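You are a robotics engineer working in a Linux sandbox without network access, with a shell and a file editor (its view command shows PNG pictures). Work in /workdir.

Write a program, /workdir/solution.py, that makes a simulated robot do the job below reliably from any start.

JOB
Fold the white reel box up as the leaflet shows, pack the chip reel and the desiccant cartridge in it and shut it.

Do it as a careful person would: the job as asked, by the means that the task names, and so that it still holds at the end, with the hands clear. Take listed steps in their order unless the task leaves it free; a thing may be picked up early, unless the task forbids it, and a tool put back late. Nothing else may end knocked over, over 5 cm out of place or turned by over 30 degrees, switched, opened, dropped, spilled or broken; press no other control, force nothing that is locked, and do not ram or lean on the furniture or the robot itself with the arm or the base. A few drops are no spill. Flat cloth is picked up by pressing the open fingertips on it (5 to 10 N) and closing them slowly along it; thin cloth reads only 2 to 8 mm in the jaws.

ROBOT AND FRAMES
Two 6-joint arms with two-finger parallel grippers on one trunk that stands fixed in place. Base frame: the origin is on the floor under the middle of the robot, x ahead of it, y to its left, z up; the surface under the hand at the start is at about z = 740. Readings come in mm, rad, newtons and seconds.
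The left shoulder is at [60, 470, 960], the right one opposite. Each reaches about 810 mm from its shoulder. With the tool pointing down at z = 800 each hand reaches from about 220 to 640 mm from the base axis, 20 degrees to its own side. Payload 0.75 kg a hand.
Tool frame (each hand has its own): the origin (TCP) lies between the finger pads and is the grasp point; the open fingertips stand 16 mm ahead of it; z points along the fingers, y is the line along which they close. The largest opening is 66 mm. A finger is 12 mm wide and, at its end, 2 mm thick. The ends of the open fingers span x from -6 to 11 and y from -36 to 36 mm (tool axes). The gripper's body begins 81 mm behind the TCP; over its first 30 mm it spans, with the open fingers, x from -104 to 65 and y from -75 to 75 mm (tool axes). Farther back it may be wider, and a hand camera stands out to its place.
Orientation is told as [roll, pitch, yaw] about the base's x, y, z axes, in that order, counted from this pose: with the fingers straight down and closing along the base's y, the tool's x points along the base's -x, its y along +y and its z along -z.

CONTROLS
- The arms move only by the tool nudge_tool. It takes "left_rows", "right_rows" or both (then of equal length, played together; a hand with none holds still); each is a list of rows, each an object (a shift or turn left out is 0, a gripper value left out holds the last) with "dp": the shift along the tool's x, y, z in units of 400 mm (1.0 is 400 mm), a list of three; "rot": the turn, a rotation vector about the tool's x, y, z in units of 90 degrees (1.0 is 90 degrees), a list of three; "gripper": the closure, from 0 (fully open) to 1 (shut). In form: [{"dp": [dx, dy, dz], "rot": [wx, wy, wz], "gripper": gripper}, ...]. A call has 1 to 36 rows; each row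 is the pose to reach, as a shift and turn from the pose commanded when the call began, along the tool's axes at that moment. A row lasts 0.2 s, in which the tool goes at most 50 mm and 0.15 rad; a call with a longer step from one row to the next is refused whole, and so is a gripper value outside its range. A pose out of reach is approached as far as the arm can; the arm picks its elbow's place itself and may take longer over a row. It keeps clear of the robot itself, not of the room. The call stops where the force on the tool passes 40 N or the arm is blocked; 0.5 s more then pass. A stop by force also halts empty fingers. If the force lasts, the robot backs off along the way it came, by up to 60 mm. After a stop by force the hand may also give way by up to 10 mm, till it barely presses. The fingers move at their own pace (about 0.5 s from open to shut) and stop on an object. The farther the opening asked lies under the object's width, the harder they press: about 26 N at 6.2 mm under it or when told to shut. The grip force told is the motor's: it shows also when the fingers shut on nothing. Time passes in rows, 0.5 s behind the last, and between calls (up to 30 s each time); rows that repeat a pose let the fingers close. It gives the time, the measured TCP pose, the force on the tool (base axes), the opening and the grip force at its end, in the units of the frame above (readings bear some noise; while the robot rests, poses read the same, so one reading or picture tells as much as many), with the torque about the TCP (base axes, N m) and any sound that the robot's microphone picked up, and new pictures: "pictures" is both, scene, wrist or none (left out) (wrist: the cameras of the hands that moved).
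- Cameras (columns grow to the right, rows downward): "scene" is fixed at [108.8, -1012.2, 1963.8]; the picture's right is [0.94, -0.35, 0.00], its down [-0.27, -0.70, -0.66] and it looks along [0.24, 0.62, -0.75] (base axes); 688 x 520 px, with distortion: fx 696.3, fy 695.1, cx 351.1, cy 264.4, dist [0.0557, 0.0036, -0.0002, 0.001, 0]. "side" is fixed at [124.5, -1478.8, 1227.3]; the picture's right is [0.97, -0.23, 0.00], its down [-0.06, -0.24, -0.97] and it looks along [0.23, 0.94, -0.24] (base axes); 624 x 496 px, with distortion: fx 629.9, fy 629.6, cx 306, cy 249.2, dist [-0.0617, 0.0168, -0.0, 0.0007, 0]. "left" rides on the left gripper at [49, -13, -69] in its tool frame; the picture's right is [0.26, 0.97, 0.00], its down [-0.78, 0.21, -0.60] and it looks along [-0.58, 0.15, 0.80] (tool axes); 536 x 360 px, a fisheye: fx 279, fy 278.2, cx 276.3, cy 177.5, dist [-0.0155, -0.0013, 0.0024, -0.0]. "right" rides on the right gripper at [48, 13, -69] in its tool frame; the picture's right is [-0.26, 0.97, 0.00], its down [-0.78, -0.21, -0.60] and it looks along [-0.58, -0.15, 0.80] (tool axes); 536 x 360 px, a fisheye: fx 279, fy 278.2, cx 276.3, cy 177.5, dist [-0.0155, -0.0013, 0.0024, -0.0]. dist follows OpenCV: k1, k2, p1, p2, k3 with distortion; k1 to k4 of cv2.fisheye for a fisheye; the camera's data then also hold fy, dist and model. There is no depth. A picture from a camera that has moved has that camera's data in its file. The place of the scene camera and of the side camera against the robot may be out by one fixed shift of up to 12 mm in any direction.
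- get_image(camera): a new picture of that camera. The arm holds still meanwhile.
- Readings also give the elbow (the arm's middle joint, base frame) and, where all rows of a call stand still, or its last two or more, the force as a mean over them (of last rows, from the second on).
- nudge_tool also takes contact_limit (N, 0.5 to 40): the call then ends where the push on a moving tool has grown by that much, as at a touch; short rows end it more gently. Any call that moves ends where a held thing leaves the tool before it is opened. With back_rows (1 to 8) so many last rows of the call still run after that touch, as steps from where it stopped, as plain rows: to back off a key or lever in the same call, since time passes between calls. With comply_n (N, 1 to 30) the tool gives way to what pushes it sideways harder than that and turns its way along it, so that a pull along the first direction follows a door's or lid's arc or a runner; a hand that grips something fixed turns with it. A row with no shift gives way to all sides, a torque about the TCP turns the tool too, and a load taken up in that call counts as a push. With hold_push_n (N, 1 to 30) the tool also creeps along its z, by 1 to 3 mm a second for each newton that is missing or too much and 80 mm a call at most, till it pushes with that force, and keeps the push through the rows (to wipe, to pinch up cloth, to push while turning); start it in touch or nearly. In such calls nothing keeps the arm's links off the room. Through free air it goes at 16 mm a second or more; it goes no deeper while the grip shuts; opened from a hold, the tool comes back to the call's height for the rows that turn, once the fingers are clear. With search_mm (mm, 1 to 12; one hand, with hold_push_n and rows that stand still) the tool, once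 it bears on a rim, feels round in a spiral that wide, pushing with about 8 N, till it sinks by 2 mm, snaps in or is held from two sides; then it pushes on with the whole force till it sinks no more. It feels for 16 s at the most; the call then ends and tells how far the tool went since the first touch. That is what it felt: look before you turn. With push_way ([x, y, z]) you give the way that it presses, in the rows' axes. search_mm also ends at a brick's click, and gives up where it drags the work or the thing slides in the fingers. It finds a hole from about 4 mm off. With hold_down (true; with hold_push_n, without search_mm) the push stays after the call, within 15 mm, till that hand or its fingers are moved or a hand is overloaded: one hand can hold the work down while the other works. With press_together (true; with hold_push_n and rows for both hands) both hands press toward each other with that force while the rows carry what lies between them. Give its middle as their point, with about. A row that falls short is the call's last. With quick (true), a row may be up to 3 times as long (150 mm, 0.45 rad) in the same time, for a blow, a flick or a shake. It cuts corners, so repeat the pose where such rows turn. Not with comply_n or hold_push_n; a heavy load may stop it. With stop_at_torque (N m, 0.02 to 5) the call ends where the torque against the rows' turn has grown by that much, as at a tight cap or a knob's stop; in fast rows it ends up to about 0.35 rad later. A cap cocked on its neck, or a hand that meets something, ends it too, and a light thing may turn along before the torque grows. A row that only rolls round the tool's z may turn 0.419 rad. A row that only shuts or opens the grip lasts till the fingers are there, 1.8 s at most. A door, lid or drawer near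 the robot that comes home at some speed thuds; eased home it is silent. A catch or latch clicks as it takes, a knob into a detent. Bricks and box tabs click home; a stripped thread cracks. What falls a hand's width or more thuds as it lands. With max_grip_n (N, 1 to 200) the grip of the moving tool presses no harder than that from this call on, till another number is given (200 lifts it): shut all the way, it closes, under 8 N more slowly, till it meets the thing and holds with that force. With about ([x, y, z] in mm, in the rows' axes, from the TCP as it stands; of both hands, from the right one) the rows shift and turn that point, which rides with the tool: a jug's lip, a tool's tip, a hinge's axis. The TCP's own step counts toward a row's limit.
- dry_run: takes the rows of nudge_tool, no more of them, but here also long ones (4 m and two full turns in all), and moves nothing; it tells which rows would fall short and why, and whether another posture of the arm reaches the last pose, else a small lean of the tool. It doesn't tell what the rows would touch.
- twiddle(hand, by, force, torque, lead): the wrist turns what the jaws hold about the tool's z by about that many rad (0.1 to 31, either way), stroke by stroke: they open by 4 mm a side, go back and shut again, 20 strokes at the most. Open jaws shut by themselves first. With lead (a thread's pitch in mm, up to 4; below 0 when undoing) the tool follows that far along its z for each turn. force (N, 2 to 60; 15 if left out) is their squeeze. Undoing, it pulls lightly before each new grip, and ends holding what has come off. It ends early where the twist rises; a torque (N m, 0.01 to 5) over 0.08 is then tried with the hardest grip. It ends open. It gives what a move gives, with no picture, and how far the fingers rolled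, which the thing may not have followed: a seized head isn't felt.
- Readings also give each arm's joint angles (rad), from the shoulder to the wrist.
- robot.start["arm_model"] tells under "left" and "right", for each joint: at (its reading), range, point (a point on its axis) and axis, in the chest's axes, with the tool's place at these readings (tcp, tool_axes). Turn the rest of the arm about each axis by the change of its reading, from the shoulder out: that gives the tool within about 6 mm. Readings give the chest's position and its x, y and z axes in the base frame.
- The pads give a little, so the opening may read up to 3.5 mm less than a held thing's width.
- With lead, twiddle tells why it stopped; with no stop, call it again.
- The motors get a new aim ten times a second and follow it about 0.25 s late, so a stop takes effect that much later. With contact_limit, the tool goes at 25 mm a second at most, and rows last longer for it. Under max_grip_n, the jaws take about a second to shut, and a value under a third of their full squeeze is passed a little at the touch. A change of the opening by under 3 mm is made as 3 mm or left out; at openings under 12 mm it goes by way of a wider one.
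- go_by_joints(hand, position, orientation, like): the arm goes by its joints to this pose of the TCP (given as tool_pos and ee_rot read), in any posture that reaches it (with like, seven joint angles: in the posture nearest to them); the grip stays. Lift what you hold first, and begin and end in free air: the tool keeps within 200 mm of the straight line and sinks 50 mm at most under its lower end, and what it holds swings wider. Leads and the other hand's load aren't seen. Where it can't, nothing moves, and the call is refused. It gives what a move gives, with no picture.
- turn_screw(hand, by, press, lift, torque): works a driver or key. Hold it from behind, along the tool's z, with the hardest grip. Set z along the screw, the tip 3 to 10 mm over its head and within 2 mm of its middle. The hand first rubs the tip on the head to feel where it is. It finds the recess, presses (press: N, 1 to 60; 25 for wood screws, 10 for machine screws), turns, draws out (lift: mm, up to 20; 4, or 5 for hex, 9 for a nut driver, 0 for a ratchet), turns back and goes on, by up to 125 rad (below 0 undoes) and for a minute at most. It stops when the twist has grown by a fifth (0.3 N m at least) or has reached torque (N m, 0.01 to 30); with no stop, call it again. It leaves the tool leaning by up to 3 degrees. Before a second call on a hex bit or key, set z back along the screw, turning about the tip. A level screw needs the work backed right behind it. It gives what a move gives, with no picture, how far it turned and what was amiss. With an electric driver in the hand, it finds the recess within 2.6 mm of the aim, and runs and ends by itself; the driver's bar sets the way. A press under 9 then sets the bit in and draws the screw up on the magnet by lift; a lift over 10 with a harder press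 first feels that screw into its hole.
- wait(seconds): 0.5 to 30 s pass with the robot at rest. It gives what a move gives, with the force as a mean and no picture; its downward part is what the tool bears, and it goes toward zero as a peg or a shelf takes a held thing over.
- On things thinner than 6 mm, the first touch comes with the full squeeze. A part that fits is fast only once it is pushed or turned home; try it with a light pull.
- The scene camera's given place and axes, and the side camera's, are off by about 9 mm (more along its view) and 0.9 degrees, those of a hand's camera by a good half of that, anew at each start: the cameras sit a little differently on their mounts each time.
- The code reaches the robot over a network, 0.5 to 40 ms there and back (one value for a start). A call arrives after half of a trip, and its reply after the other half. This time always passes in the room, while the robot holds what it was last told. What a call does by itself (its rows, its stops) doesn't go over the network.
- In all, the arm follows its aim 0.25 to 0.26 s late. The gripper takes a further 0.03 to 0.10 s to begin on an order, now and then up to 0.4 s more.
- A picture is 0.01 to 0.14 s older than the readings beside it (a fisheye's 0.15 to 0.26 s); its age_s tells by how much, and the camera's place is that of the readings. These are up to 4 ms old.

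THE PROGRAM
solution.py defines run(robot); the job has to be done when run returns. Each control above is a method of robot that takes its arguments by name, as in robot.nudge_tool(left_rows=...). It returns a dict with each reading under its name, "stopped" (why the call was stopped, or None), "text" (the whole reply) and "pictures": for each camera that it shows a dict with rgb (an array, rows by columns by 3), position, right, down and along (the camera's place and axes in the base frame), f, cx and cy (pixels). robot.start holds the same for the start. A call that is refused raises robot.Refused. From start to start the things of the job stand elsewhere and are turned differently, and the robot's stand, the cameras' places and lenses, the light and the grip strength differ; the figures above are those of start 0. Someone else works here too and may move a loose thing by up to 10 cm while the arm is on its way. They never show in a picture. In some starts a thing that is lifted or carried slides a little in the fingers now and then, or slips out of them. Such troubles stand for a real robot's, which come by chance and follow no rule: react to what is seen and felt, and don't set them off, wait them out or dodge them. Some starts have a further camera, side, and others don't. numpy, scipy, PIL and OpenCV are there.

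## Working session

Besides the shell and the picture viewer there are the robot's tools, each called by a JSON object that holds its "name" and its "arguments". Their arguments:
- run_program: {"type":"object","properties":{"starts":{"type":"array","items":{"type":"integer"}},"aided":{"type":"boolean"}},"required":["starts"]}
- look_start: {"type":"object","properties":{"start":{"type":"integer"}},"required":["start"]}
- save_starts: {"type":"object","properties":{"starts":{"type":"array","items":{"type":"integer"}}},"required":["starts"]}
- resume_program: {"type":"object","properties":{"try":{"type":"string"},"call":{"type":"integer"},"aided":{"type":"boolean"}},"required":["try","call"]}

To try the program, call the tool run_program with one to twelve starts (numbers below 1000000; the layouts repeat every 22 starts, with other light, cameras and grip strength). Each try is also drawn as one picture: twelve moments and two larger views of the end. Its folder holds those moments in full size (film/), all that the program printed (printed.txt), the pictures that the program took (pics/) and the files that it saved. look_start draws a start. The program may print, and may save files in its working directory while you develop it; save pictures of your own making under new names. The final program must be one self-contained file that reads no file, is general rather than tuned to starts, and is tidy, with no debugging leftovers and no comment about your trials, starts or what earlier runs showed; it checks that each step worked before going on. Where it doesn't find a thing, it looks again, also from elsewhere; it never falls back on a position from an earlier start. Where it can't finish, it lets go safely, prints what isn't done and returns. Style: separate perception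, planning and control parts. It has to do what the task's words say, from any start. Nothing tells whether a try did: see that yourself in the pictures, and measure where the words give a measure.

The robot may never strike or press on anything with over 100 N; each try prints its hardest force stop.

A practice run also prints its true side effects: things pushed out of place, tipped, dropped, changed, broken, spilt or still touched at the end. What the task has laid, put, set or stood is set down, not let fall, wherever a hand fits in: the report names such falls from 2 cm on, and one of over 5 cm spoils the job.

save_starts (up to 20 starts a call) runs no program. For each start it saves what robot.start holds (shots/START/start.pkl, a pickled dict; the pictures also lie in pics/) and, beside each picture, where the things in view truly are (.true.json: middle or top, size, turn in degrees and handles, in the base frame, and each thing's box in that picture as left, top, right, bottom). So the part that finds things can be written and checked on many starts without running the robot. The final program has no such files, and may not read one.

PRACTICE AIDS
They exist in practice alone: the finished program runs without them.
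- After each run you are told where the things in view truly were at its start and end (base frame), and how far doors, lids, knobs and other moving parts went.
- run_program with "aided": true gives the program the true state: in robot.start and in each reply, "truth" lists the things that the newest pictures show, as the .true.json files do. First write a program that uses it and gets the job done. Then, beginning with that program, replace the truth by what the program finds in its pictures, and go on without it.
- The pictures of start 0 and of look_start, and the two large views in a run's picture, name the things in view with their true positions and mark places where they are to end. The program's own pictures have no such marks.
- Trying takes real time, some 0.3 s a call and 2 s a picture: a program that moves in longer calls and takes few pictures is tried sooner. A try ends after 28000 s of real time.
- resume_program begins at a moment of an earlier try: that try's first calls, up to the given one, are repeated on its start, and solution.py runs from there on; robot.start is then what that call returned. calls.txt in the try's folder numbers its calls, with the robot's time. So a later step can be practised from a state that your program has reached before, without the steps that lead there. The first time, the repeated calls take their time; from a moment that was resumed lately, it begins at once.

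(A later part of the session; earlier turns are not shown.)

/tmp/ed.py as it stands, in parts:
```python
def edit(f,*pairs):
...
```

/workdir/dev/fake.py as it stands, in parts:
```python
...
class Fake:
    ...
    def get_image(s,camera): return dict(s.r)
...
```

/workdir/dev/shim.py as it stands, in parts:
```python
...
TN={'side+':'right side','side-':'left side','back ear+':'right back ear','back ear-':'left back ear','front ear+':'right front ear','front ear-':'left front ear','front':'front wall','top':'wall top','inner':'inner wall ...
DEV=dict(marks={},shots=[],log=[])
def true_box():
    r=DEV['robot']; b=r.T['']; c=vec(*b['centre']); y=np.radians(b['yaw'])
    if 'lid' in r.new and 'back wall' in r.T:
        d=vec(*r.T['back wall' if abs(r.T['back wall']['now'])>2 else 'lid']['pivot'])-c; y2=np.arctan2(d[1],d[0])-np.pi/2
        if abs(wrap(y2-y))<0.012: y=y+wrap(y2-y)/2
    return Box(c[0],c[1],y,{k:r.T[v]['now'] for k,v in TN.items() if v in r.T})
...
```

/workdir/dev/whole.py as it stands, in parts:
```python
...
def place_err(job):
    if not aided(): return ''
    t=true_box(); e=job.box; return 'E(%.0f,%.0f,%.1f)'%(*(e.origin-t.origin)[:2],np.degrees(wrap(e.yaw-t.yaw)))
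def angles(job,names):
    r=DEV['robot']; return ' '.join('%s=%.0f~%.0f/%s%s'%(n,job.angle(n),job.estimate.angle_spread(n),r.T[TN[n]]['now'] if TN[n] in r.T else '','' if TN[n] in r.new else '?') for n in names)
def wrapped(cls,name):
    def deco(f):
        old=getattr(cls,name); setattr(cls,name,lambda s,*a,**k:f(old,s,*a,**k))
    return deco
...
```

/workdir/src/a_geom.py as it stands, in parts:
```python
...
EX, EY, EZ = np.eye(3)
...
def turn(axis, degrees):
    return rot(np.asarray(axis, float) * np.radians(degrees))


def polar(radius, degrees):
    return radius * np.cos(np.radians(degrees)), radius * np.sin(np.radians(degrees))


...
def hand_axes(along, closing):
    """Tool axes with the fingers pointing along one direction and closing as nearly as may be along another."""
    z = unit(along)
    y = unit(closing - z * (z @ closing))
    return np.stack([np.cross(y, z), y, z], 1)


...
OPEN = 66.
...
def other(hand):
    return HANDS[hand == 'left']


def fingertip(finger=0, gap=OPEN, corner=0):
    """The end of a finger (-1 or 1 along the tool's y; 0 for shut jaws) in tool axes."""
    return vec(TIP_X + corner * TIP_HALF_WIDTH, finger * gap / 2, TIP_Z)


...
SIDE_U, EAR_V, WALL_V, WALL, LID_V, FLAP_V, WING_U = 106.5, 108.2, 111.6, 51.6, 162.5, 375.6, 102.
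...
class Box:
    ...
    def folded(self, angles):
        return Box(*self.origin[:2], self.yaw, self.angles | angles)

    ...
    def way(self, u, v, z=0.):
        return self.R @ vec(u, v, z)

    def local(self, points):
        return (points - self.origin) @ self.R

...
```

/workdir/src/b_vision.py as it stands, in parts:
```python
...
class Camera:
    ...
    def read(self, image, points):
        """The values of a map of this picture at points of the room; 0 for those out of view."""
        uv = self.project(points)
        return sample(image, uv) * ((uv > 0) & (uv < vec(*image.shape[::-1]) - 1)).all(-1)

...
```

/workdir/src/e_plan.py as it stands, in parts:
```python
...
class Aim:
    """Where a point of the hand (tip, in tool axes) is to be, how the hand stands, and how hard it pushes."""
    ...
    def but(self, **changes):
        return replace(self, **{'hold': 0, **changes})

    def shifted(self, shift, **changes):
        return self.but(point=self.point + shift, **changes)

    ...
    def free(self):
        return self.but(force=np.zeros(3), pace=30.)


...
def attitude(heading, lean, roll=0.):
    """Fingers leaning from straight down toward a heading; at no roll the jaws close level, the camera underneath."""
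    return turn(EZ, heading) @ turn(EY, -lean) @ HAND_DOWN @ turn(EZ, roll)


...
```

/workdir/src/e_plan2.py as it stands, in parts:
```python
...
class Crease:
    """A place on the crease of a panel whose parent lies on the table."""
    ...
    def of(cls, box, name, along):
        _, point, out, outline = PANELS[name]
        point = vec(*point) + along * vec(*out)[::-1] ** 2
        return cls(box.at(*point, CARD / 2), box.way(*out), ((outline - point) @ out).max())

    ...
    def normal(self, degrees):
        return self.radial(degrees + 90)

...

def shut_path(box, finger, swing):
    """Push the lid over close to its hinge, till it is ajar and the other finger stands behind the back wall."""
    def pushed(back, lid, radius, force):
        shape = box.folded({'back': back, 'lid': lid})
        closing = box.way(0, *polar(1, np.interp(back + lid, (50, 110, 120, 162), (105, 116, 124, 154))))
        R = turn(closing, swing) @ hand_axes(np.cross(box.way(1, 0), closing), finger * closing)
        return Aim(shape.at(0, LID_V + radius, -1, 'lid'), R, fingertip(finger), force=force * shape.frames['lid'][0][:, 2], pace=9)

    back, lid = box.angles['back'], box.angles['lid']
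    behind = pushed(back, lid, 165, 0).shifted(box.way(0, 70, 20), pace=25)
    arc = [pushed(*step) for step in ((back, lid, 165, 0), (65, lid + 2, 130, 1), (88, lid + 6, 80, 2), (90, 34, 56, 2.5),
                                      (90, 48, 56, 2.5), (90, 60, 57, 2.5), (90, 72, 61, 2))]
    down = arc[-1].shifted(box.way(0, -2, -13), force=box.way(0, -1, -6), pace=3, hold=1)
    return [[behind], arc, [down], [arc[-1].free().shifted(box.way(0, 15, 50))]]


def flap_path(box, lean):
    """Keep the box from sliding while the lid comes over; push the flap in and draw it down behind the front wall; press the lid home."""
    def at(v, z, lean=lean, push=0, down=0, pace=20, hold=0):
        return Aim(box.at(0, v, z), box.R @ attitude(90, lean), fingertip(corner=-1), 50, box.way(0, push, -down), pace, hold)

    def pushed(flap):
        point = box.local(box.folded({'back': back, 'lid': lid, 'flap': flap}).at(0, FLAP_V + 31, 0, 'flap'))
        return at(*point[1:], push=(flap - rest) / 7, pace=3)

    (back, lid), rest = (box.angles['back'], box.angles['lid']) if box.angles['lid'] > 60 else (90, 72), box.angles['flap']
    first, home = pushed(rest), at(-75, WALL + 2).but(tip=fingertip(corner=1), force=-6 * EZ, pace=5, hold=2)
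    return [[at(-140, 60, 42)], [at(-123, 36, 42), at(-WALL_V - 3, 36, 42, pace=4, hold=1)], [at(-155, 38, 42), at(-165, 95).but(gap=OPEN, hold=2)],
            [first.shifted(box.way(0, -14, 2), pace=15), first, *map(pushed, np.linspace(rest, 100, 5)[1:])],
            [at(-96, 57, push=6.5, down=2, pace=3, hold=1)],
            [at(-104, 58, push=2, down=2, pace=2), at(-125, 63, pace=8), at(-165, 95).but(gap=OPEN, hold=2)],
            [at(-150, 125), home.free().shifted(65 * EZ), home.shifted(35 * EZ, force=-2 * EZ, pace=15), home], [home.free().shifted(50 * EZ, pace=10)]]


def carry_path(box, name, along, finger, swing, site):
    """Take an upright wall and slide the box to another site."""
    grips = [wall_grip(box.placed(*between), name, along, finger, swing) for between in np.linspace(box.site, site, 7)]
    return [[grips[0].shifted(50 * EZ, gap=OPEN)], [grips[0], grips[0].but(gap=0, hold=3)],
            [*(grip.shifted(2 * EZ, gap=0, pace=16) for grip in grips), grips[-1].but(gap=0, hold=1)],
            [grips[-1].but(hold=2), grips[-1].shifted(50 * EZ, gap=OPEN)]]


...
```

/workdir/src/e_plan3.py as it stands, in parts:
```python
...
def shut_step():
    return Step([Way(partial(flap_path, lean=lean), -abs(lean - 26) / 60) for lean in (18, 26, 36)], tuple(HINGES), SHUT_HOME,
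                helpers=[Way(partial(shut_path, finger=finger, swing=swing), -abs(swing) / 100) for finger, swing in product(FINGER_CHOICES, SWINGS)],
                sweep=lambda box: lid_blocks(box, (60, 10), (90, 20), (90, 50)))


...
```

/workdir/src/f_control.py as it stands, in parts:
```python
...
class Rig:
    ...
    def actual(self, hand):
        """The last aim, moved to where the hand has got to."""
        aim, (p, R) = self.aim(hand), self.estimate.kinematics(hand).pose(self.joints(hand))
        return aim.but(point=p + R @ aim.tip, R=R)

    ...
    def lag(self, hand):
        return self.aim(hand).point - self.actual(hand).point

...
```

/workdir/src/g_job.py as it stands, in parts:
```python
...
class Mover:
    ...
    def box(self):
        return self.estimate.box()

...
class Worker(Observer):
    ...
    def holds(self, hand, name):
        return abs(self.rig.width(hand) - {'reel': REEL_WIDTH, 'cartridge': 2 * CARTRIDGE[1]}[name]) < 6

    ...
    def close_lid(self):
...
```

```bash
cd /workdir && for r in runs/0{6[4-9],7[0-8],85}*; do echo "== $r"; tail -n 7 $r/printed.txt | cut -c1-170; done 2>/dev/null | head -130
```

```text
== runs/064_start17
   0.75 right nside- a60 f-1 s0 s[400. -10.   0.] | (0,1,1)36/14/104
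MARK site 324 t 830.2
block 0.330733239661163 [ 0.   0.8 -0.6]
ease 0.6184266268567978 [[-1.   0.  -0. ]
 [ 0.   0.3 -1. ]
 [ 0.  -1.  -0.3]]
way:883 < go:1478 < shut:1756 < trial:1761 <run_path>.Unreachable: no clear way for the left hand
== runs/065_start17
[400 -13 y-2 back=90.5 lid=59.8 wing+=94.8 wing-=86.9 flap=103.6]
[400 -13 y-2 back=90.5 lid=85.1 wing+=94.8 wing-=87.7 flap=103.4]
[400 -13 y-2 back=90.5 lid=91.5 wing+=94.8 wing-=88.0 flap=103.3]
[402 -15 y-3 back=90.5 lid=91.5 wing+=94.7 wing-=88.0 flap=103.1]
MARK pressed 340 t 865.9
[401 -14 y-3 back=86.4 lid=80.9 wing+=94.7 wing-=87.7 flap=103.1]
   (-2,-1,-0)90/29/95/86/104 | (-2,-1,0)90/60/95/87/104 | (-1,3,-6)90/85/95/88/103 | (0,7,-5)90/92/95/88/103 | (8,13,-8)90/92/95/88/103 | w90/92/95/88/103 | (-1,-0,0)86/8
== runs/066_start17
12 [402 -15 y-3 back=90.2 lid=91.8 flap=103.1 wing+=94.7 wing-=88.0] [  8. -60.  47.] [0.9, -1.1, 15.5] 2
18 [402 -15 y-3 back=89.9 lid=92.2 flap=103.1 wing+=94.7 wing-=88.0] [  8. -59.  47.] [2.7, -3.8, 22.3] 2
23 [402 -15 y-3 back=87.6 lid=94.4 flap=103.1 wing+=94.7 wing-=88.0] [  8. -57.  47.] [0.2, -1.1, 26.5] 2
60 [401 -14 y-3 back=87.6 lid=94.4 flap=103.1 wing+=94.7 wing-=88.0] [  7. -57.  47.] [1.3, -0.8, 28.9] 2
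up [399 -11 y-3 back=86.9 lid=85.1 flap=103.1 wing+=94.7 wing-=87.9] [  7. -58.  78.] [6.7, -9.2, -4.1] 2
away [399 -10 y-3 back=84.7 lid=70.2 flap=103.1 wing+=94.7 wing-=87.7] [-82. 348. 322.] [6.4, -2.9, 2.5] 2
end [399 -10 y-3 back=84.7 lid=70.2 flap=103.1 wing+=94.7? wing-=87.7] [-83. 349. 322.] [6.6, -4.4, 2.6] 2
== runs/067_start17
block 0.3307332396611637 [ 0.   0.8 -0.6]
ease 0.6120523171733857 [[-1.   0.  -0. ]
 [ 0.   0.3 -1. ]
 [ 0.  -1.  -0.3]]
[399 -16 y-2 back=90.5 lid=28.9 wing+=56.8 wing-=66.2 flap=103.6]
[410 -24 y-3 back=90.8 lid=42.3 wing+=56.8 wing-=62.1 flap=103.6]
move_both:1362 < move:1348 < shut:1757 < trial:1765 <run_path>.Stopped: stopped in row 2 (left hand): the force on the tool passed its limit at 40 N (the readings are fro
== runs/068_start17
MARK raised 305 t 756.2
carry [402 -12 y-1 back=-0.2 lid=0.2 flap=61.9] n310
   0.75 right nside- a60 f-1 s0 s[400. -10.   0.] | (0,-0,-0)-0/0/?
MARK site 310 t 771.7
ease 1.0
ease -0.3393886382393457 [ 0.2 -0.9 -0.3]
travel:1430 < go:1517 < shut:1803 < trial:1815 <run_path>.Stopped: stopped in row 15 (left hand): the force on the tool passed its limit at 49 N (the readings are from af
== runs/069_start17
raise_lid [383 -150 y-10 back=87.5 lid=29.8 flap=-5.0] n303
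   0.98 left a40 f1 s0 | (-0,2,-1)42/12/41 | (1,1,1)11/-2/58 | (0,0,0)88/30/-5
move_both:1411 < move:1397 < raise_lid:1666 < do:1799 < trial:1825 <run_path>.Stopped: stopped in row 13 (right hand): the force on the tool passed its limit at 40 N (the
== runs/070_start17
off2 [402 -9 y0 back=86.9 lid=75.5 wing+=94.6 wing-=87.3 flap=54.6] l[ 2. -0. -1.] r[ 2.  1. -2.]
home [401 -9 y0 back=87.5 lid=92.6 wing+=94.6? wing-=87.9 flap=-36.1] l[ 2.  1. -2.] r[-1. -1.  1.]
MARK home 334 t 814.7
left [401 -9 y0 back=86.3 lid=79.7 wing+=94.4 wing-=87.6 flap=-6.7] l[ 2.  0. -2.] r[1. 1. 0.]
away [401 -11 y0 back=82.1 lid=60.4 wing+=94.4 wing-=87.2 flap=-5.3] l[-0. -1. -1.] r[ 1. -2. -0.]
wait [401 -11 y0 back=82.1 lid=60.4 wing+=94.4 wing-=87.2 flap=-5.3] l[-0. -1. -1.] r[ 1. -2. -1.]
wait [401 -11 y0 back=82.1 lid=60.4 wing+=94.4 wing-=87.2 flap=-5.3] l[-0. -1. -1.] r[ 1. -2. -1.]
== runs/071_start17
off2 [400 -12 y-3 back=85.8 lid=76.2 wing+=94.0 wing-=87.4 flap=51.2] l[ 0. -1.  0.] r[-1.  1. -1.]
home [400 -11 y-3 back=87.5 lid=92.9 wing+=93.7 wing-=87.9 flap=-42.9] l[ 0. -1.  0.] r[-2. -3. -0.]
MARK home 333 t 814.1
left [400 -11 y-3 back=86.2 lid=79.3 wing+=93.7 wing-=87.6 flap=-6.8] l[-0. -1.  0.] r[ 0. -0.  1.]
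away [399 -12 y-3 back=84.7 lid=69.9 wing+=93.7? wing-=87.4 flap=-5.7] l[1. 0. 0.] r[-2.  2. -1.]
wait [399 -12 y-3 back=83.7 lid=65.5 wing+=93.7? wing-=87.3 flap=-5.7] l[1. 0. 0.] r[-3.  1.  0.]
wait [399 -12 y-3 back=83.7 lid=65.5 wing+=93.7? wing-=87.3 flap=-5.7] l[ 0.  0. -0.] r[-3.  1.  0.]
== runs/072_start17
ease 1.0
ease 1.0 [-0.2 -0.9 -0.3]
before [400 -14 y-2 back=90.5 lid=73.5 wing+=94.7 wing-=87.4 flap=58.4] l[ 2.  2. -3.] r[1. 1. 1.]
MARK ajar 322 t 802.6
in [401 -14 y-2 back=89.7 lid=73.0 wing+=94.7 wing-=87.3 flap=103.5] l[ 2.  2. -2.] r[ 0.  1. -1.]
down [401 -15 y-2 back=90.5 lid=72.3 wing+=94.7 wing-=87.3 flap=103.6] l[3. 4. 7.] r[ 2. -0. -2.]
move_both:1402 < move:1388 < shut:1810 < trial:1816 <run_path>.Stopped: stopped in row 2 (left hand): the force on the tool passed its limit at 40 N (the readings are fro
== runs/073_start17
off2 [406 -12 y3 back=87.4 lid=90.6 wing+=94.3 wing-=87.8 flap=88.6] l[ 3.  1. -1.] r[-0. -0.  2.]
home [407 -12 y3 back=87.6 lid=94.2 wing+=94.2 wing-=88.0 flap=85.6] l[ 2.  1. -1.] r[-3. -4. -5.]
MARK home 344 t 822.2
left [407 -11 y3 back=87.6 lid=94.1 wing+=94.2 wing-=88.0 flap=85.6] l[ 2.  1. -1.] r[-0. -1.  0.]
away [407 -11 y3 back=87.6 lid=94.1 wing+=94.2? wing-=88.0 flap=85.6] l[-1. -1. -1.] r[-2.  2.  1.]
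wait [407 -11 y3 back=87.6 lid=94.1 wing+=94.2? wing-=88.0 flap=85.6] l[-1. -1. -1.] r[-2.  2.  1.]
wait [407 -11 y3 back=87.6 lid=94.1 wing+=94.2? wing-=88.0 flap=85.6] l[-1. -1. -1.] r[-2.  2.  1.]
== runs/074_start17
ease 0.17428942267835534
ease 1.0 [-0.2 -0.9 -0.3]
touch [400 -14 y-2 back=90.5 lid=73.7 wing+=94.7? wing-=87.4 flap=59.3] l[ 2.  2. -3.] r[1. 0. 0.]
half [400 -14 y-2 back=89.9 lid=74.0 wing+=94.7? wing-=87.4 flap=81.1] l[ 2.  2. -3.] r[2. 0. 2.]
in [402 -9 y-2 back=86.5 lid=82.2 wing+=94.7? wing-=87.5 flap=77.8] l[ 1.  3. -5.] r[4. 1. 5.]
move_both:1408 < shut:1816 < trial:1821 <run_path>.Stopped: stopped in row 8 (right hand): the force on the tool passed its limit at 55 N (the readings are from after the
== runs/075_start17
in [402 -13 y-3 back=86.7 lid=82.9 wing+=94.7 wing-=87.5 flap=63.0] l[ 5.  4. -1.] r[ 6. -2.  1.]
down [403 -10 y-4 back=88.1 lid=89.3 wing+=94.3 wing-=87.7 flap=32.0] l[ 7.  5. -0.] r[5. 2. 6.]
off [398 -16 y-3 back=87.3 lid=76.4 wing+=94.3 wing-=87.4 flap=52.3] l[ 0.  1. -2.] r[2. 0. 0.]
off2 [398 -16 y-3 back=72.8 lid=56.5 wing+=94.3 wing-=86.1 flap=52.3] l[ 3. -0.  1.] r[1. 0. 0.]
home [398 -16 y-3 back=73.0 lid=56.9 wing+=94.2 wing-=86.0 flap=105.9] l[2. 0. 1.] r[-2. -4. -5.]
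MARK home 336 t 815.8
away [398 -16 y-3 back=52.4 lid=52.6 wing+=94.2 wing-=85.9 flap=62.8] l[-1. -0. -1.] r[-2.  2.  1.]
== runs/076_start17
   90/162/70 r30 d-2.1 F-6 | 90/162/85 r25 d-2.1 F-6 | 87/165/83 r18 d-2.4 F-8 | 87/169/67 r2 d-1.7 F-10
V 50 26 29 [400 -14 y-3 back=87.0 lid=77.7 flap=62.7]
   87/165/75 r31 d-2.0 F-6 | 87/165/82 r27 d-2.2 F-6 | 86/165/92 r24 d-2.2 F-8 | 86/165/100 r27 d-2.2 F-7 | 86/164/112 r28 d-2.0 F-8
V 50 26 35 [400 -14 y-3 back=86.5 lid=78.2 flap=62.7]
   86/165/74 r35 d-2.4 F-7 | 86/165/83 r34 d-2.4 F-6 | 86/165/95 r32 d-2.0 F-7 | 86/165/103 r33 d-2.2 F-7 | 86/164/113 r33 d-2.2 F-8
V 50 50 32 [400 -14 y-3 back=86.4 lid=78.3 flap=62.8]
   86/165/75 r35 d-1.8 F-6 | 86/165/81 r33 d-2.1 F-6 | 86/165/92 r30 d-2.0 F-6 | 86/165/101 r30 d-2.1 F-8 | 86/164/110 r30 d-2.4 F-7
== runs/077_start17
before [400 -14 y-2 back=90.5 lid=71.8 wing+=94.7 wing-=87.3 flap=58.4] l[ 3.  3. -2.] r[-1.  1.  1.]
MARK ajar 322 t 802.7
half [400 -14 y-3 back=89.4 lid=74.2 wing+=94.7 wing-=87.4 flap=84.4] l[ 1.  3. -2.] r[-0.  2.  3.]
in [400 -14 y-3 back=86.6 lid=77.4 wing+=94.7 wing-=87.4 flap=110.8] l[ 1.  3. -2.] r[1. 3. 2.]
down [400 -11 y-3 back=86.8 lid=85.0 wing+=94.2 wing-=87.6 flap=107.3] l[ 2.  5. -3.] r[-0.  2.  2.]
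off [398 -16 y-3 back=86.2 lid=78.3 wing+=94.2 wing-=87.4 flap=62.9] l[-1.  2. -3.] r[1. 1. 1.]
off2 [398 -17 y-3 back=72.7 lid=56.4 wing+=94.2 wing-=86.0 flap=62.8] l[ 0.  1. -1.] r[1. 1. 1.]
== runs/078_start17
off0 [401 -15 y-3 back=90.5 lid=78.3 wing+=94.7 wing-=87.5 flap=109.2] l[4. 2. 5.] r[-5.  7.  1.]
off [401 -15 y-3 back=89.1 lid=88.1 wing+=94.7 wing-=87.7 flap=91.2] l[ 4.  2. -4.] r[ 1.  0. -1.]
home [401 -15 y-3 back=88.5 lid=93.3 wing+=94.7 wing-=88.0 flap=86.7] l[ 1.  2. -6.] r[-3. -4. -5.]
off2 [401 -15 y-3 back=88.1 lid=93.7 wing+=94.7 wing-=88.0 flap=86.2] l[ 1.  1. -1.] r[-3. -3. -5.]
MARK home 341 t 820.4
away [401 -15 y-3 back=87.7 lid=94.1 wing+=94.6? wing-=88.0? flap=85.7] l[ 1.  1. -0.] r[-1.  3. -0.]
late [401 -15 y-3 back=87.7 lid=94.1 wing+=94.6? wing-=88.0? flap=85.7] l[ 1.  1. -0.] r[-1.  2. -0.]
== runs/085_start0
step 4
achieve:2381 < fold_lid:2442 < trial:2631 <run_path>.Failure: raising the lid did not work
== runs/085_start1
rolling the front wall in: stopped in row 10 (left hand): the force on the tool passed its limit at 40 N (the readings are from after the stop); the commanded pose is now
rolling the front wall in: stopped in row 22 (right hand): the force on the tool passed its limit at 40 N (the readings are from after the stop); the commanded pose is no
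rolling the front wall in: a pose was out of reach
step 3
travel:1909 < go:2011 < withdraw:2016 < let_go:2034 < achieve:2386 < fold_front:2436 < trial:2631 <run_path>.Stopped: a pose was out of reach
== runs/085_start12
rolling the front wall in: stopped in row 19 (right hand): the force on the tool passed its limit at 42 N (the readings are from after the stop); the commanded pose is no
step 7
== runs/085_start13
folding side+: the box cannot be moved to where it is needed
folding side+: the box cannot be moved to where it is needed
```

```bash
cd /workdir
python3 - <<'E'
exec(open('/workdir/dev/ed.py').read())
edit('src/e_plan2.py', ('def shut_path(box, finger, swing):','def carry_path('), '''def shut_path(box, finger, swing):
    """Push the lid over close to its hinge, till it is ajar and the other finger stands behind the back wall; then bear down on it.
    A lid that has been over before gives way too easily for that, so the other finger first stands the back wall up."""
    def hand(degrees):
        closing = box.way(0, *polar(1, np.interp(degrees, (50, 110, 120, 164), (105, 116, 124, 156))))
        return turn(closing, swing) @ hand_axes(np.cross(box.way(1, 0), closing), finger * closing)

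    def pushed(back, lid, radius, force):
        shape = box.folded({'back': back, 'lid': lid})
        return Aim(shape.at(0, LID_V + radius, -1, 'lid'), hand(back + lid), fingertip(finger), force=force * shape.frames['lid'][0][:, 2], pace=9)

    def propped(back, force):
        return Aim(crease.at(41, back, 2), hand(back + lid - 15), fingertip(-finger), force=force * crease.normal(back), pace=6)

    back, lid, crease = box.angles['back'], box.angles['lid'], Crease.of(box, 'back', 0)
    up = [propped(back, 0), propped((back + 90) / 2, 2), propped(90, 4)] if lid > 35 else \\
        [pushed(*step) for step in ((back, lid, 165, 0), (65, lid + 2, 130, 1), (88, lid + 6, 80, 2), (90, 34, 56, 2.5), (90, 48, 56, 2.5))]
    ajar = pushed(90, 74, 61, 2)
    down = ajar.shifted(box.way(0, -2, -13), force=box.way(0, -1, -9), pace=3, hold=1)
    return [[up[0].shifted(box.way(0, 70, 20), pace=25)], [*up, pushed(90, max(lid, 60), 57, 2.5), ajar], [down], [ajar.free().shifted(box.way(0, 15, 50))]]


def flap_path(box, lean):
    """Keep the box from sliding while the lid comes over. Sweep the flap's edge in over the front wall with the sides of the fingers,
    and rub along it, which lets it slip down behind that wall. Press the lid home."""
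    def at(v, z, lean=lean, push=0, pace=20, hold=0):
        return Aim(box.at(0, v, z), box.R @ attitude(90, lean), fingertip(corner=-1), 50, box.way(0, push), pace, hold)

    sweep = [at(v, WALL + 10, push=push, pace=5) for v, push in ((-130, 0), (-118, 3), (-108, 4.5), (-98, 5.5))]
    home = at(-75, WALL + 2).but(tip=fingertip(corner=1), force=-6 * EZ, pace=5, hold=2)
    return [[at(-140, 60, 42)], [at(-123, 36, 42), at(-WALL_V - 3, 36, 42, pace=4, hold=1)], [at(-155, 38, 42), at(-165, 95).but(gap=OPEN, hold=2)],
            [at(-150, WALL + 10, pace=15), *sweep],
            [sweep[-1].shifted(box.way(u, 0), pace=6) for u in (15, -15, 0)],
            [at(-106, WALL + 10, push=2, pace=2), at(-125, 66, pace=8), at(-165, 95).but(gap=OPEN, hold=2)],
            [at(-150, 125), home.free().shifted(65 * EZ), home.shifted(35 * EZ, force=-2 * EZ, pace=15), home], [home.free().shifted(50 * EZ, pace=10)]]


''')
edit('src/e_plan3.py', "-abs(lean - 26) / 60) for lean in (18, 26, 36)]", "-abs(lean - 21) / 40) for lean in (15, 21, 28)]")
E
cat dev/ed.py; cat > dev/slow.py <<'E'
# logs the true angles after each aim of the working hand
SHOW=globals().get('SHOW',('front','top','inner'))
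def peek(job,tag='',h=None):
    r=DEV['robot']; r.get_image(camera='scene')
    if any(TN[n] not in r.new for n in SHOW[:3]): r.get_image(camera=DEV.get('hand','right'))
    h=h or DEV.get('hand','right'); rd=job.rig.reading
    print(tag,' '.join('%.0f%s'%(r.T[TN[n]]['now'],'') for n in SHOW),'at',true_box().local(job.rig.actual(h).point)[1:].round(),'lag',(job.rig.lag(h)@job.box.R).round(),'o',job.box.local(job.rig.actual(other(h)).point)[1:].round(),'F',np.round(rd[h+'_ft_force']),np.round(rd[other(h)+'_ft_force']),place_err(job),file=open('peek.txt','a'))
@wrapped(Rig,'move')
def _(old,s,hand,*aims,**k):
    if not DEV.get('slow') or hand!=DEV['hand'] and not globals().get('BOTH'): return old(s,hand,*aims,**k)
    for i,a in enumerate(aims): old(s,hand,a,**k); peek(DEV['job'],hand[0]+str(i),hand)
@wrapped(Worker,'begin')
def _(old,s,step,*a,**k):
    DEV['slow']=False; p,st=old(s,step,*a,**k); DEV['slow']=p.way.path.func.__name__ in SLOW; DEV['hand']=p.hand; return p,st
class Done(Exception): pass
@wrapped(Worker,'end')
def _(old,s,plan):
    was=DEV.get('slow'); DEV['slow']=False; old(s,plan)
    if was: peek(s,'end'); raise Done()
E
cat > dev/t1.py <<'E'
SLOW=('flap_path',); SHOW=('back','lid','flap','wing-','wing+'); BOTH=1
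def trial(robot,job):
    DEV['job']=job; job.close_lid()
E
dev/mk "free whole slow t1" 100_start6 672
```

```text
def edit(f,*pairs):
    p='/workdir/'+f; s=open(p).read()
    for a,b in zip(pairs[::2],pairs[1::2]):
        if isinstance(a,tuple):
            i=s.index(a[0]); j=s.index(a[1],i+1); s=s[:i]+b+s[j:]
        else:
            assert s.count(a)==1,(s.count(a),a); s=s.replace(a,b)
    open(p,'w').write(s)
call 672
```

{"name": "resume_program", "arguments": {"try": "100_start6", "call": 672, "aided": true}}

```text
start 6: the program ran to its end; ended at 1767 s after 72 calls; force stops 0; side effects: none; picture: runs/107_start6/film.png
truly, at the start (base frame, mm): white reel box middle [459.0, -12.0, 741.0], turned -5.0 degrees; chip reel middle [393.0, -392.0, 835.0], turned -12.0 degrees; white reel box inside top [459.0, -11.0, 743.0], turned -5.0 degrees; desiccant cartridge middle [471.0, 480.0, 748.0], turned 122.0 degrees; white reel box left back ear middle [341.0, 136.0, 741.0], turned to 0.0 degrees (shut 90.0, open 0.0); white reel box left lid wing middle [363.0, 271.0, 741.0], turned to 0.0 degrees (shut 90.0, open 0.0); white reel box back wall middle [472.0, 124.0, 741.0], turned to -0.0 degrees (shut 90.0, open 0.0); white reel box lid middle [485.0, 256.0, 741.0], turned to 0.0 degrees (shut 90.0, open 0.0); white reel box left side middle [327.0, 0.0, 741.0], turned to 0.0 degrees (shut 90.0, open 0.0); white reel box left front ear middle [315.0, -137.0, 741.0], turned to 0.0 degrees (shut 90.0, open 0.0); white reel box front wall middle [446.0, -149.0, 741.0], turned to -0.0 degrees (shut 90.0, open 0.0); white reel box wall top middle [443.0, -178.0, 741.0], turned to -0.0 degrees (shut 90.0, open 0.0); white reel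 box inner wall middle [441.0, -206.0, 741.0], turned to 0.0 degrees (shut 90.0, open 0.0); white reel box lid flap middle [497.0, 383.0, 741.0], turned to 0.0 degrees (shut 90.0, open 0.0); white reel box right back ear middle [603.0, 111.0, 741.0], turned to 0.0 degrees (shut 90.0, open 0.0); white reel box right lid wing middle [607.0, 247.0, 741.0], turned to 0.0 degrees (shut 90.0, open 0.0)
truly, at the end (base frame, mm): white reel box middle [406.0, -14.0, 741.0], turned 0.0 degrees; chip reel middle [405.0, -12.0, 752.0], turned -45.0 degrees; white reel box inside top [406.0, -12.0, 743.0], turned 0.0 degrees; desiccant cartridge middle [405.0, -17.0, 770.0], turned -90.0 degrees; reel holder middle [392.0, -392.0, 761.0], turned -102.0 degrees; white reel box wall top middle [406.0, -122.0, 793.0], turned to 88.2 degrees (shut 90.0, open 0.0); white reel box front wall middle [406.0, -126.0, 767.0], turned to 89.5 degrees (shut 90.0, open 0.0); white reel box inner wall middle [406.0, -119.0, 768.0], turned to 91.2 degrees (shut 90.0, open 0.0); white reel box lid flap middle [406.0, -114.0, 765.0], turned to 85.4 degrees (shut 90.0, open 0.0); white reel box back wall middle [405.0, 99.0, 767.0], turned to 87.6 degrees (shut 90.0, open 0.0); white reel box left back ear middle [327.0, 94.0, 767.0], turned to 89.5 degrees (shut 90.0, open 0.0); white reel box right back ear middle [483.0, 95.0, 767.0], turned to 89.5 degrees (shut 90.0, open 0.0)
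truly, parts that move: white reel box left back ear turns from 90 (shut) to 0 (open) degrees: 0 at the start, 0 to 90.1 on the way, 89.5 at the end; white reel box left lid wing turns from 90 (shut) to 0 (open) degrees: 0 at the start, 0 to 88 on the way, 88 at the end; white reel box back wall turns from 90 (shut) to 0 (open) degrees: -0 at the start, -0 to 90.5 on the way, 87.6 at the end; white reel box lid turns from 90 (shut) to 0 (open) degrees: 0 at the start, 0 to 94.2 on the way, 94.1 at the end; white reel box left side turns from 90 (shut) to 0 (open) degrees: 0 at the start, 0 to 89.6 on the way, 89.6 at the end; white reel box left front ear turns from 90 (shut) to 0 (open) degrees: 0 at the start, 0 to 0 on the way, 0 at the end; white reel box front wall turns from 90 (shut) to 0 (open) degrees: -0 at the start, -0 to 89.5 on the way, 89.5 at the end; white reel box wall top turns from 90 (shut) to 0 (open) degrees: -0 at the start, -0 to 88.2 on the way, 88.2 at the end
<lambda>:2658 < close_lid:2435 < <lambda>:2658 < trial:2743 <run_path>.Done
```

```bash
cd /workdir && dev/pk 40
```

```text
r0 35 8 58 85 90 at [-122 36] lag [3 0 0] o [348 159] F [-6 -4 4] [1 0 2] E(1,2,0.1)
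r1 35 8 58 85 90 at [-114 34] lag [1 1 2] o [348 159] F [-6 -5 4] [2 0 2] E(1,2,0.1)
l0 35 8 58 85 90 at [278 141] lag [1 -1 1] o [-115 34] F [1 1 3] [-6 -4 4] E(1,2,0.1)
l1 64 12 58 85 90 at [171 172] lag [0 1 0] o [-115 34] F [0 0 -6] [-4 -5 4] E(1,2,0.1)
l2 88 15 58 85 90 at [101 129] lag [3 0 3] o [-115 34] F [-8 5 4] [-6 -5 3] E(1,2,0.1)
l3 90 33 58 85 90 at [84 101] lag [-2 0 -1] o [-115 34] F [-5 5 6] [-5 -4 3] E(1,2,0.1)
l4 90 45 58 86 90 at [75 93] lag [-2 -2 -1] o [-115 34] F [0 2 -3] [-6 -5 4] E(1,2,0.1)
l5 90 59 58 87 90 at [67 83] lag [-3 -1 0] o [-115 34] F [-7 6 4] [-6 -4 4] E(1,2,0.1)
l6 90 75 58 88 90 at [59 69] lag [-3 -4 2] o [-115 34] F [-9 9 4] [-6 -3 4] E(1,2,0.1)
r0 90 76 58 88 90 at [-151 40] lag [1 -2 -2] o [57 69] F [8 4 -7] [-8 8 4] E(1,2,0.1)
r1 90 76 58 88 90 at [-163 97] lag [1 -0 -2] o [57 69] F [0 0 -6] [-8 9 4] E(1,2,0.1)
r0 90 76 58 88 90 at [-149 62] lag [1 1 -1] o [57 69] F [-6 -5 2] [-8 7 3] E(1,2,0.0)
r1 90 76 58 88 90 at [-128 62] lag [-0 1 0] o [57 69] F [-8 -6 2] [-8 8 3] E(1,2,0.0)
r2 90 74 72 88 90 at [-118 61] lag [-1 2 0] o [57 70] F [-7 -8 0] [-6 9 7] E(1,2,0.0)
r3 90 73 88 88 90 at [-107 61] lag [-1 1 0] o [57 71] F [-7 -9 0] [-6 9 10] E(1,2,0.0)
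r4 90 72 109 88 90 at [-92 62] lag [0 -3 -1] o [57 72] F [-7 -10 -1] [-7 9 10] E(1,2,0.0)
l0 90 75 106 88 90 at [58 69] lag [-4 -4 -11] o [-98 60] F [-7 14 26] [-5 -11 -2] E(-0,3,0.0)
r0 88 79 105 88 90 at [-94 59] lag [5 1 3] o [56 68] F [-18 -20 4] [-7 12 23] E(-4,5,-1.2)
r1 88 94 85 88 90 at [-82 67] lag [4 -13 -5] o [56 54] F [7 8 -3] [1 2 7] E(-3,3,-0.5)
r2 88 94 85 88 90 at [-83 65] lag [5 -12 -3] o [56 54] F [-8 -5 1] [1 1 8] E(-3,3,-0.5)
r0 88 94 85 88 90 at [-97 63] lag [1 -6 -2] o [56 53] F [10 7 -5] [2 1 8] E(-3,3,-0.5)
r1 88 94 85 88 90 at [-121 66] lag [-1 -1 0] o [56 53] F [9 6 -4] [-0 1 9] E(-3,3,-0.5)
r2 88 94 85 88 90 at [-161 94] lag [-1 -1 1] o [56 53] F [7 6 -5] [-0 3 8] E(-3,3,-0.5)
r0 88 94 85 88 90 at [-147 124] lag [0 0 1] o [56 53] F [0 -0 -6] [1 1 8] E(-3,3,-0.5)
r1 88 94 85 88 90 at [-74 118] lag [2 2 1] o [56 53] F [-7 -7 -0] [1 3 8] E(-3,3,-0.5)
r2 88 94 85 88 90 at [-74 86] lag [1 2 3] o [56 53] F [2 1 3] [1 3 8] E(-3,3,-0.5)
r3 88 94 85 88 90 at [-75 49] lag [4 3 5] o [56 53] F [0 -2 8] [1 2 8] E(-3,3,-0.5)
l0 88 94 85 88 90 at [71 124] lag [0 1 -2] o [-78 49] F [10 -8 -3] [-1 -2 8] E(-3,3,-0.5)
r0 88 94 85 88 90 at [-70 103] lag [2 -2 1] o [68 124] F [1 -0 -6] [10 -8 -3] E(-3,3,-0.5)
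end 88 94 85 88 90 at [-351 320] lag [0 -5 0] o [380 318] F [9 2 2] [9 -1 2] E(-3,3,-0.2)
```

```bash
cd /workdir && sed -n '/^class Fit/,$p' src/b_vision.py
```

```text
class Fit:
    """How well the model of the box lies on a picture."""
    matched: np.ndarray

    def share(self):
        return self.count() / (len(self.matched) + 2)

    def count(self):
        return int(self.matched.sum())


class Estimate:
    """A Kalman filter whose measurements are the edges of the box in pictures.
    Outcomes are sets of angles with their spreads, the likeliest first, among which the next picture decides."""
    ARM = {'left': slice(0, 11), 'right': slice(11, 22)}
    SCENE, PLACE, ANGLES, JITTER = slice(22, 28), slice(28, 31), slice(31, 45), slice(45, 51)
    JITTER_SPREAD = vec(.6, .6, .8, .003, .003, .003)

    def __init__(self):
        self.x, self.outcomes = np.r_[Kinematics.USUAL, Kinematics.USUAL, np.zeros(29)], ()
        self.P = np.diag(np.r_[Kinematics.SPREAD, Kinematics.SPREAD, 8, 8, 8, .012, .012, .012, 12, 12, .03,
                               np.full(len(HINGES), .1), self.JITTER_SPREAD] ** 2)

    def kinematics(self, hand, x=None):
        return Kinematics(hand, (self.x if x is None else x)[self.ARM[hand]])

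    def box(self, x=None):
        x = self.x if x is None else x
        return Box(*x[self.PLACE], dict(zip(HINGES, x[self.ANGLES])))

    def shapes(self, box):
        """The shapes that a box may have until the next picture."""
        return [box.folded({name: angle for name, (angle, _) in outcome.items()}) for outcome in self.outcomes] or [box]

    def _reset(self, index, value, spread):
        self.P[index, :] = self.P[:, index] = 0
        self.x[index], self.P[index, index] = value, spread ** 2

    def expect_place(self, x, y, yaw, spread, yaw_spread):
        for i, value, s in zip(range(51)[self.PLACE], (x, y, yaw), (spread, spread, yaw_spread)):
            self._reset(i, value, s)

    def loosen_place(self, spread, yaw_spread):
        self.P[self.PLACE, self.PLACE] += np.diag(vec(spread, spread, yaw_spread) ** 2)

    def expect_angle(self, name, value, spread):
        self._reset(self.ANGLES.start + HINGES.index(name), value, spread)

    def expect(self, angles):
        for name, (value, spread) in angles.items():
            self.expect_angle(name, value, spread)

    def loosen_angle(self, name, spread):
        i = self.ANGLES.start + HINGES.index(name)
        self.P[i, i] += spread ** 2

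    def angle_spread(self, name):
        i = self.ANGLES.start + HINGES.index(name)
        return np.sqrt(self.P[i, i])

    def camera(self, shot, x=None):
        """The camera of a shot in the base frame, and the twists by which the state moves it."""
        x = self.x if x is None else x
        twists = np.zeros((51, 6))
        if shot.q is None:
            part, camera, pivot = self.SCENE, shot.camera, shot.camera.p
        else:
            arm = self.kinematics(shot.source, x)
            pivot, R = arm.pose(shot.q)
            part, camera = self.JITTER, shot.camera.moved(R, pivot)
            twists[self.ARM[shot.source]] = arm.twists(shot.q)
        twists[part] = [slide(a) for a in np.eye(3)] + [twist(a, pivot) for a in np.eye(3)]
        return camera.nudged(x[part], pivot), twists

    def _sensitivity(self, box, twists, points, panel, gradient):
        """Change of some pixel coordinates of points on the box with each entry of the state."""
        twists = -twists
        twists[self.PLACE] = slide(EX), slide(EY), twist(EZ, box.origin)
        twists[self.ANGLES] = [np.radians(twist(*box.hinges[name])) for name in HINGES]
        J = np.c_[np.cross(points, gradient), gradient] @ twists.T
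        J[:, self.ANGLES] *= CARRIES[panel]
        return J

    def _search(self, shot, panels):
        """The likely state that puts the outline of some panels best on the border between card and mat."""
        box, (camera, twists) = self.box(), self.camera(shot)
        edges = Edges(box, camera, panels)
        chosen = np.flatnonzero((edges.kind < SCORE) & ~edges.backed)[::2]
        if len(chosen) < 10:
            return self.x, 0.
        points, uv, normals = edges.points[chosen], edges.uv[chosen], edges.normals[chosen]
        gradient = camera.gradient(points)
        J = np.stack([self._sensitivity(box, twists, points, edges.panel[chosen], gradient[:, i]) for i in (0, 1)], 1)
        root = np.linalg.cholesky(self.P + 1e-12 * np.eye(51))
        _, gains, modes = np.linalg.svd(J.reshape(-1, 51) @ root, full_matrices=False)
        doubt = gains[0] / np.sqrt(len(chosen))
        if doubt < 2.5:
            return self.x, doubt
        modes = root @ modes[:8].T
        motion, rng = J @ modes, np.random.default_rng(0)
        mean, spread = np.zeros(8), 1.3 * np.eye(8)
        for width in np.geomspace(max(doubt / 3, 2), 1.5, 5):
            trials = mean + rng.standard_normal((1500, 8)) @ spread
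            moved = uv + np.einsum('nik,tk->tni', motion, trials)
            card, step = blur(shot.tones.card, width), normals * 1.5 * width
            merit = (sample(card, moved - step) - sample(card, moved + step)).sum(1) - (trials ** 2).sum(1)
            best = trials[np.argsort(-merit)[:40]]
            mean, spread = best[:10].mean(0), 1.2 * np.linalg.cholesky(np.cov(best.T) + 1e-5 * np.eye(8)).T
        return self.x + modes @ mean, doubt

    def _scan(self, shot, x, name):
        """The angle of a hinge, if the picture tells it beyond doubt."""
        box, camera, spread = self.box(x), self.camera(shot, x)[0], self.angle_spread(name)
        changes = np.arange(-3 * spread - 3, 3 * spread + 3, 1.5)
        merit = -(changes / spread) ** 2 / 3
        for i, change in enumerate(changes):
            edges = Edges(box.folded({name: box.angles[name] + change}), camera, CARRIES[:, HINGES.index(name)])
            _, strength, covered = edges.measure(shot.tones, 1.5)
            merit[i] += (np.clip(strength / .25, 0, 1) - .35) @ (~covered * np.where(edges.panel == NAMES.index(name), 1, .6))
        best = changes[np.argmax(merit)]
        rivals = merit[abs(changes - best) > 9]
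        return box.angles[name] + best if merit.max() > max(rivals.max(initial=0), 0) + 2 else None

    def _refine(self, shot, x, panels, reaches):
        prior = np.linalg.inv(self.P)
        for reach in reaches:
            box, (camera, twists) = self.box(x), self.camera(shot, x)
            edges = Edges(box, camera, panels)
            offsets, strength, covered = edges.measure(shot.tones, reach)
            J = self._sensitivity(box, twists, edges.points, edges.panel, edges.gradient)
            found, softness = strength > .13, edges.scale * vec(.4, 1.5, .7, .5)[edges.kind]
            trust = found / (1.5 + 4 * softness ** 2)
            tolerance = max(reach / 5, .7) + softness
            step = np.zeros(51)
            for _ in range(6):
                weight = trust / (1 + ((offsets - J @ step) / tolerance) ** 2) ** 2
                information = J.T @ (J * weight[:, None]) + prior
                step = np.linalg.solve(information, J.T @ (weight * offsets) - prior @ (x - self.x))
            x = x + step
        matched = found & (abs(offsets - J @ step) < 1.2 + softness)
        counted = ~covered & (edges.kind != SCORE)
        return x, np.linalg.inv(information), Fit(matched[counted])

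    def fit(self, shot):
        """The state and covariance that a shot gives, and how well they fit it. Panels whose angles are
        in doubt count only after a scan has found them."""
        self.x[self.JITTER] = self.P[self.JITTER, :] = self.P[:, self.JITTER] = 0
        self.P[self.JITTER, self.JITTER] = np.diag(self.JITTER_SPREAD ** 2)
        loose = np.array([self.angle_spread(name) > 3.2 for name in HINGES])
        x, doubt = self._search(shot, ~CARRIES[:, loose].any(1))
        x = self._refine(shot, x, ~CARRIES[:, loose].any(1), (12, 8, 6, 4) if doubt > 2.5 and shot.q is not None else (6, 4))[0]
        for i in np.flatnonzero(loose):
            angle = self._scan(shot, x, HINGES[i]) if (CARRIES[i + 1] & loose).sum() == 1 else None
            if angle is not None:
                x[self.ANGLES.start + i], loose[i] = angle, False
        return self._refine(shot, x, ~CARRIES[:, loose].any(1), (3, 3))

    def _fit_outcome(self, shot, outcome):
        """A box far from its expected place has been moved, which says nothing about the arms' errors."""
        trial = copy.deepcopy(self)
        trial.expect(outcome)
        x, P, fit = trial.fit(shot)
        if ((x - trial.x) ** 2 < 5 * np.diag(trial.P))[self.PLACE].all():
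            return x, P, fit
        trial.expect_place(*x[self.PLACE], 8, .03)
        return trial.fit(shot)

    def update(self, shot, share=.55, count=18):
        """Take a shot in if the model fits it."""
        x, P, fit = max((self._fit_outcome(shot, outcome) for outcome in self.outcomes or [{}]), key=lambda found: (found[2].matched - .6).sum())
        if fit.share() < share or fit.count() < count:
            return None
        self.x, self.P, self.outcomes = x, (P + P.T) / 2, ()
        return fit
```

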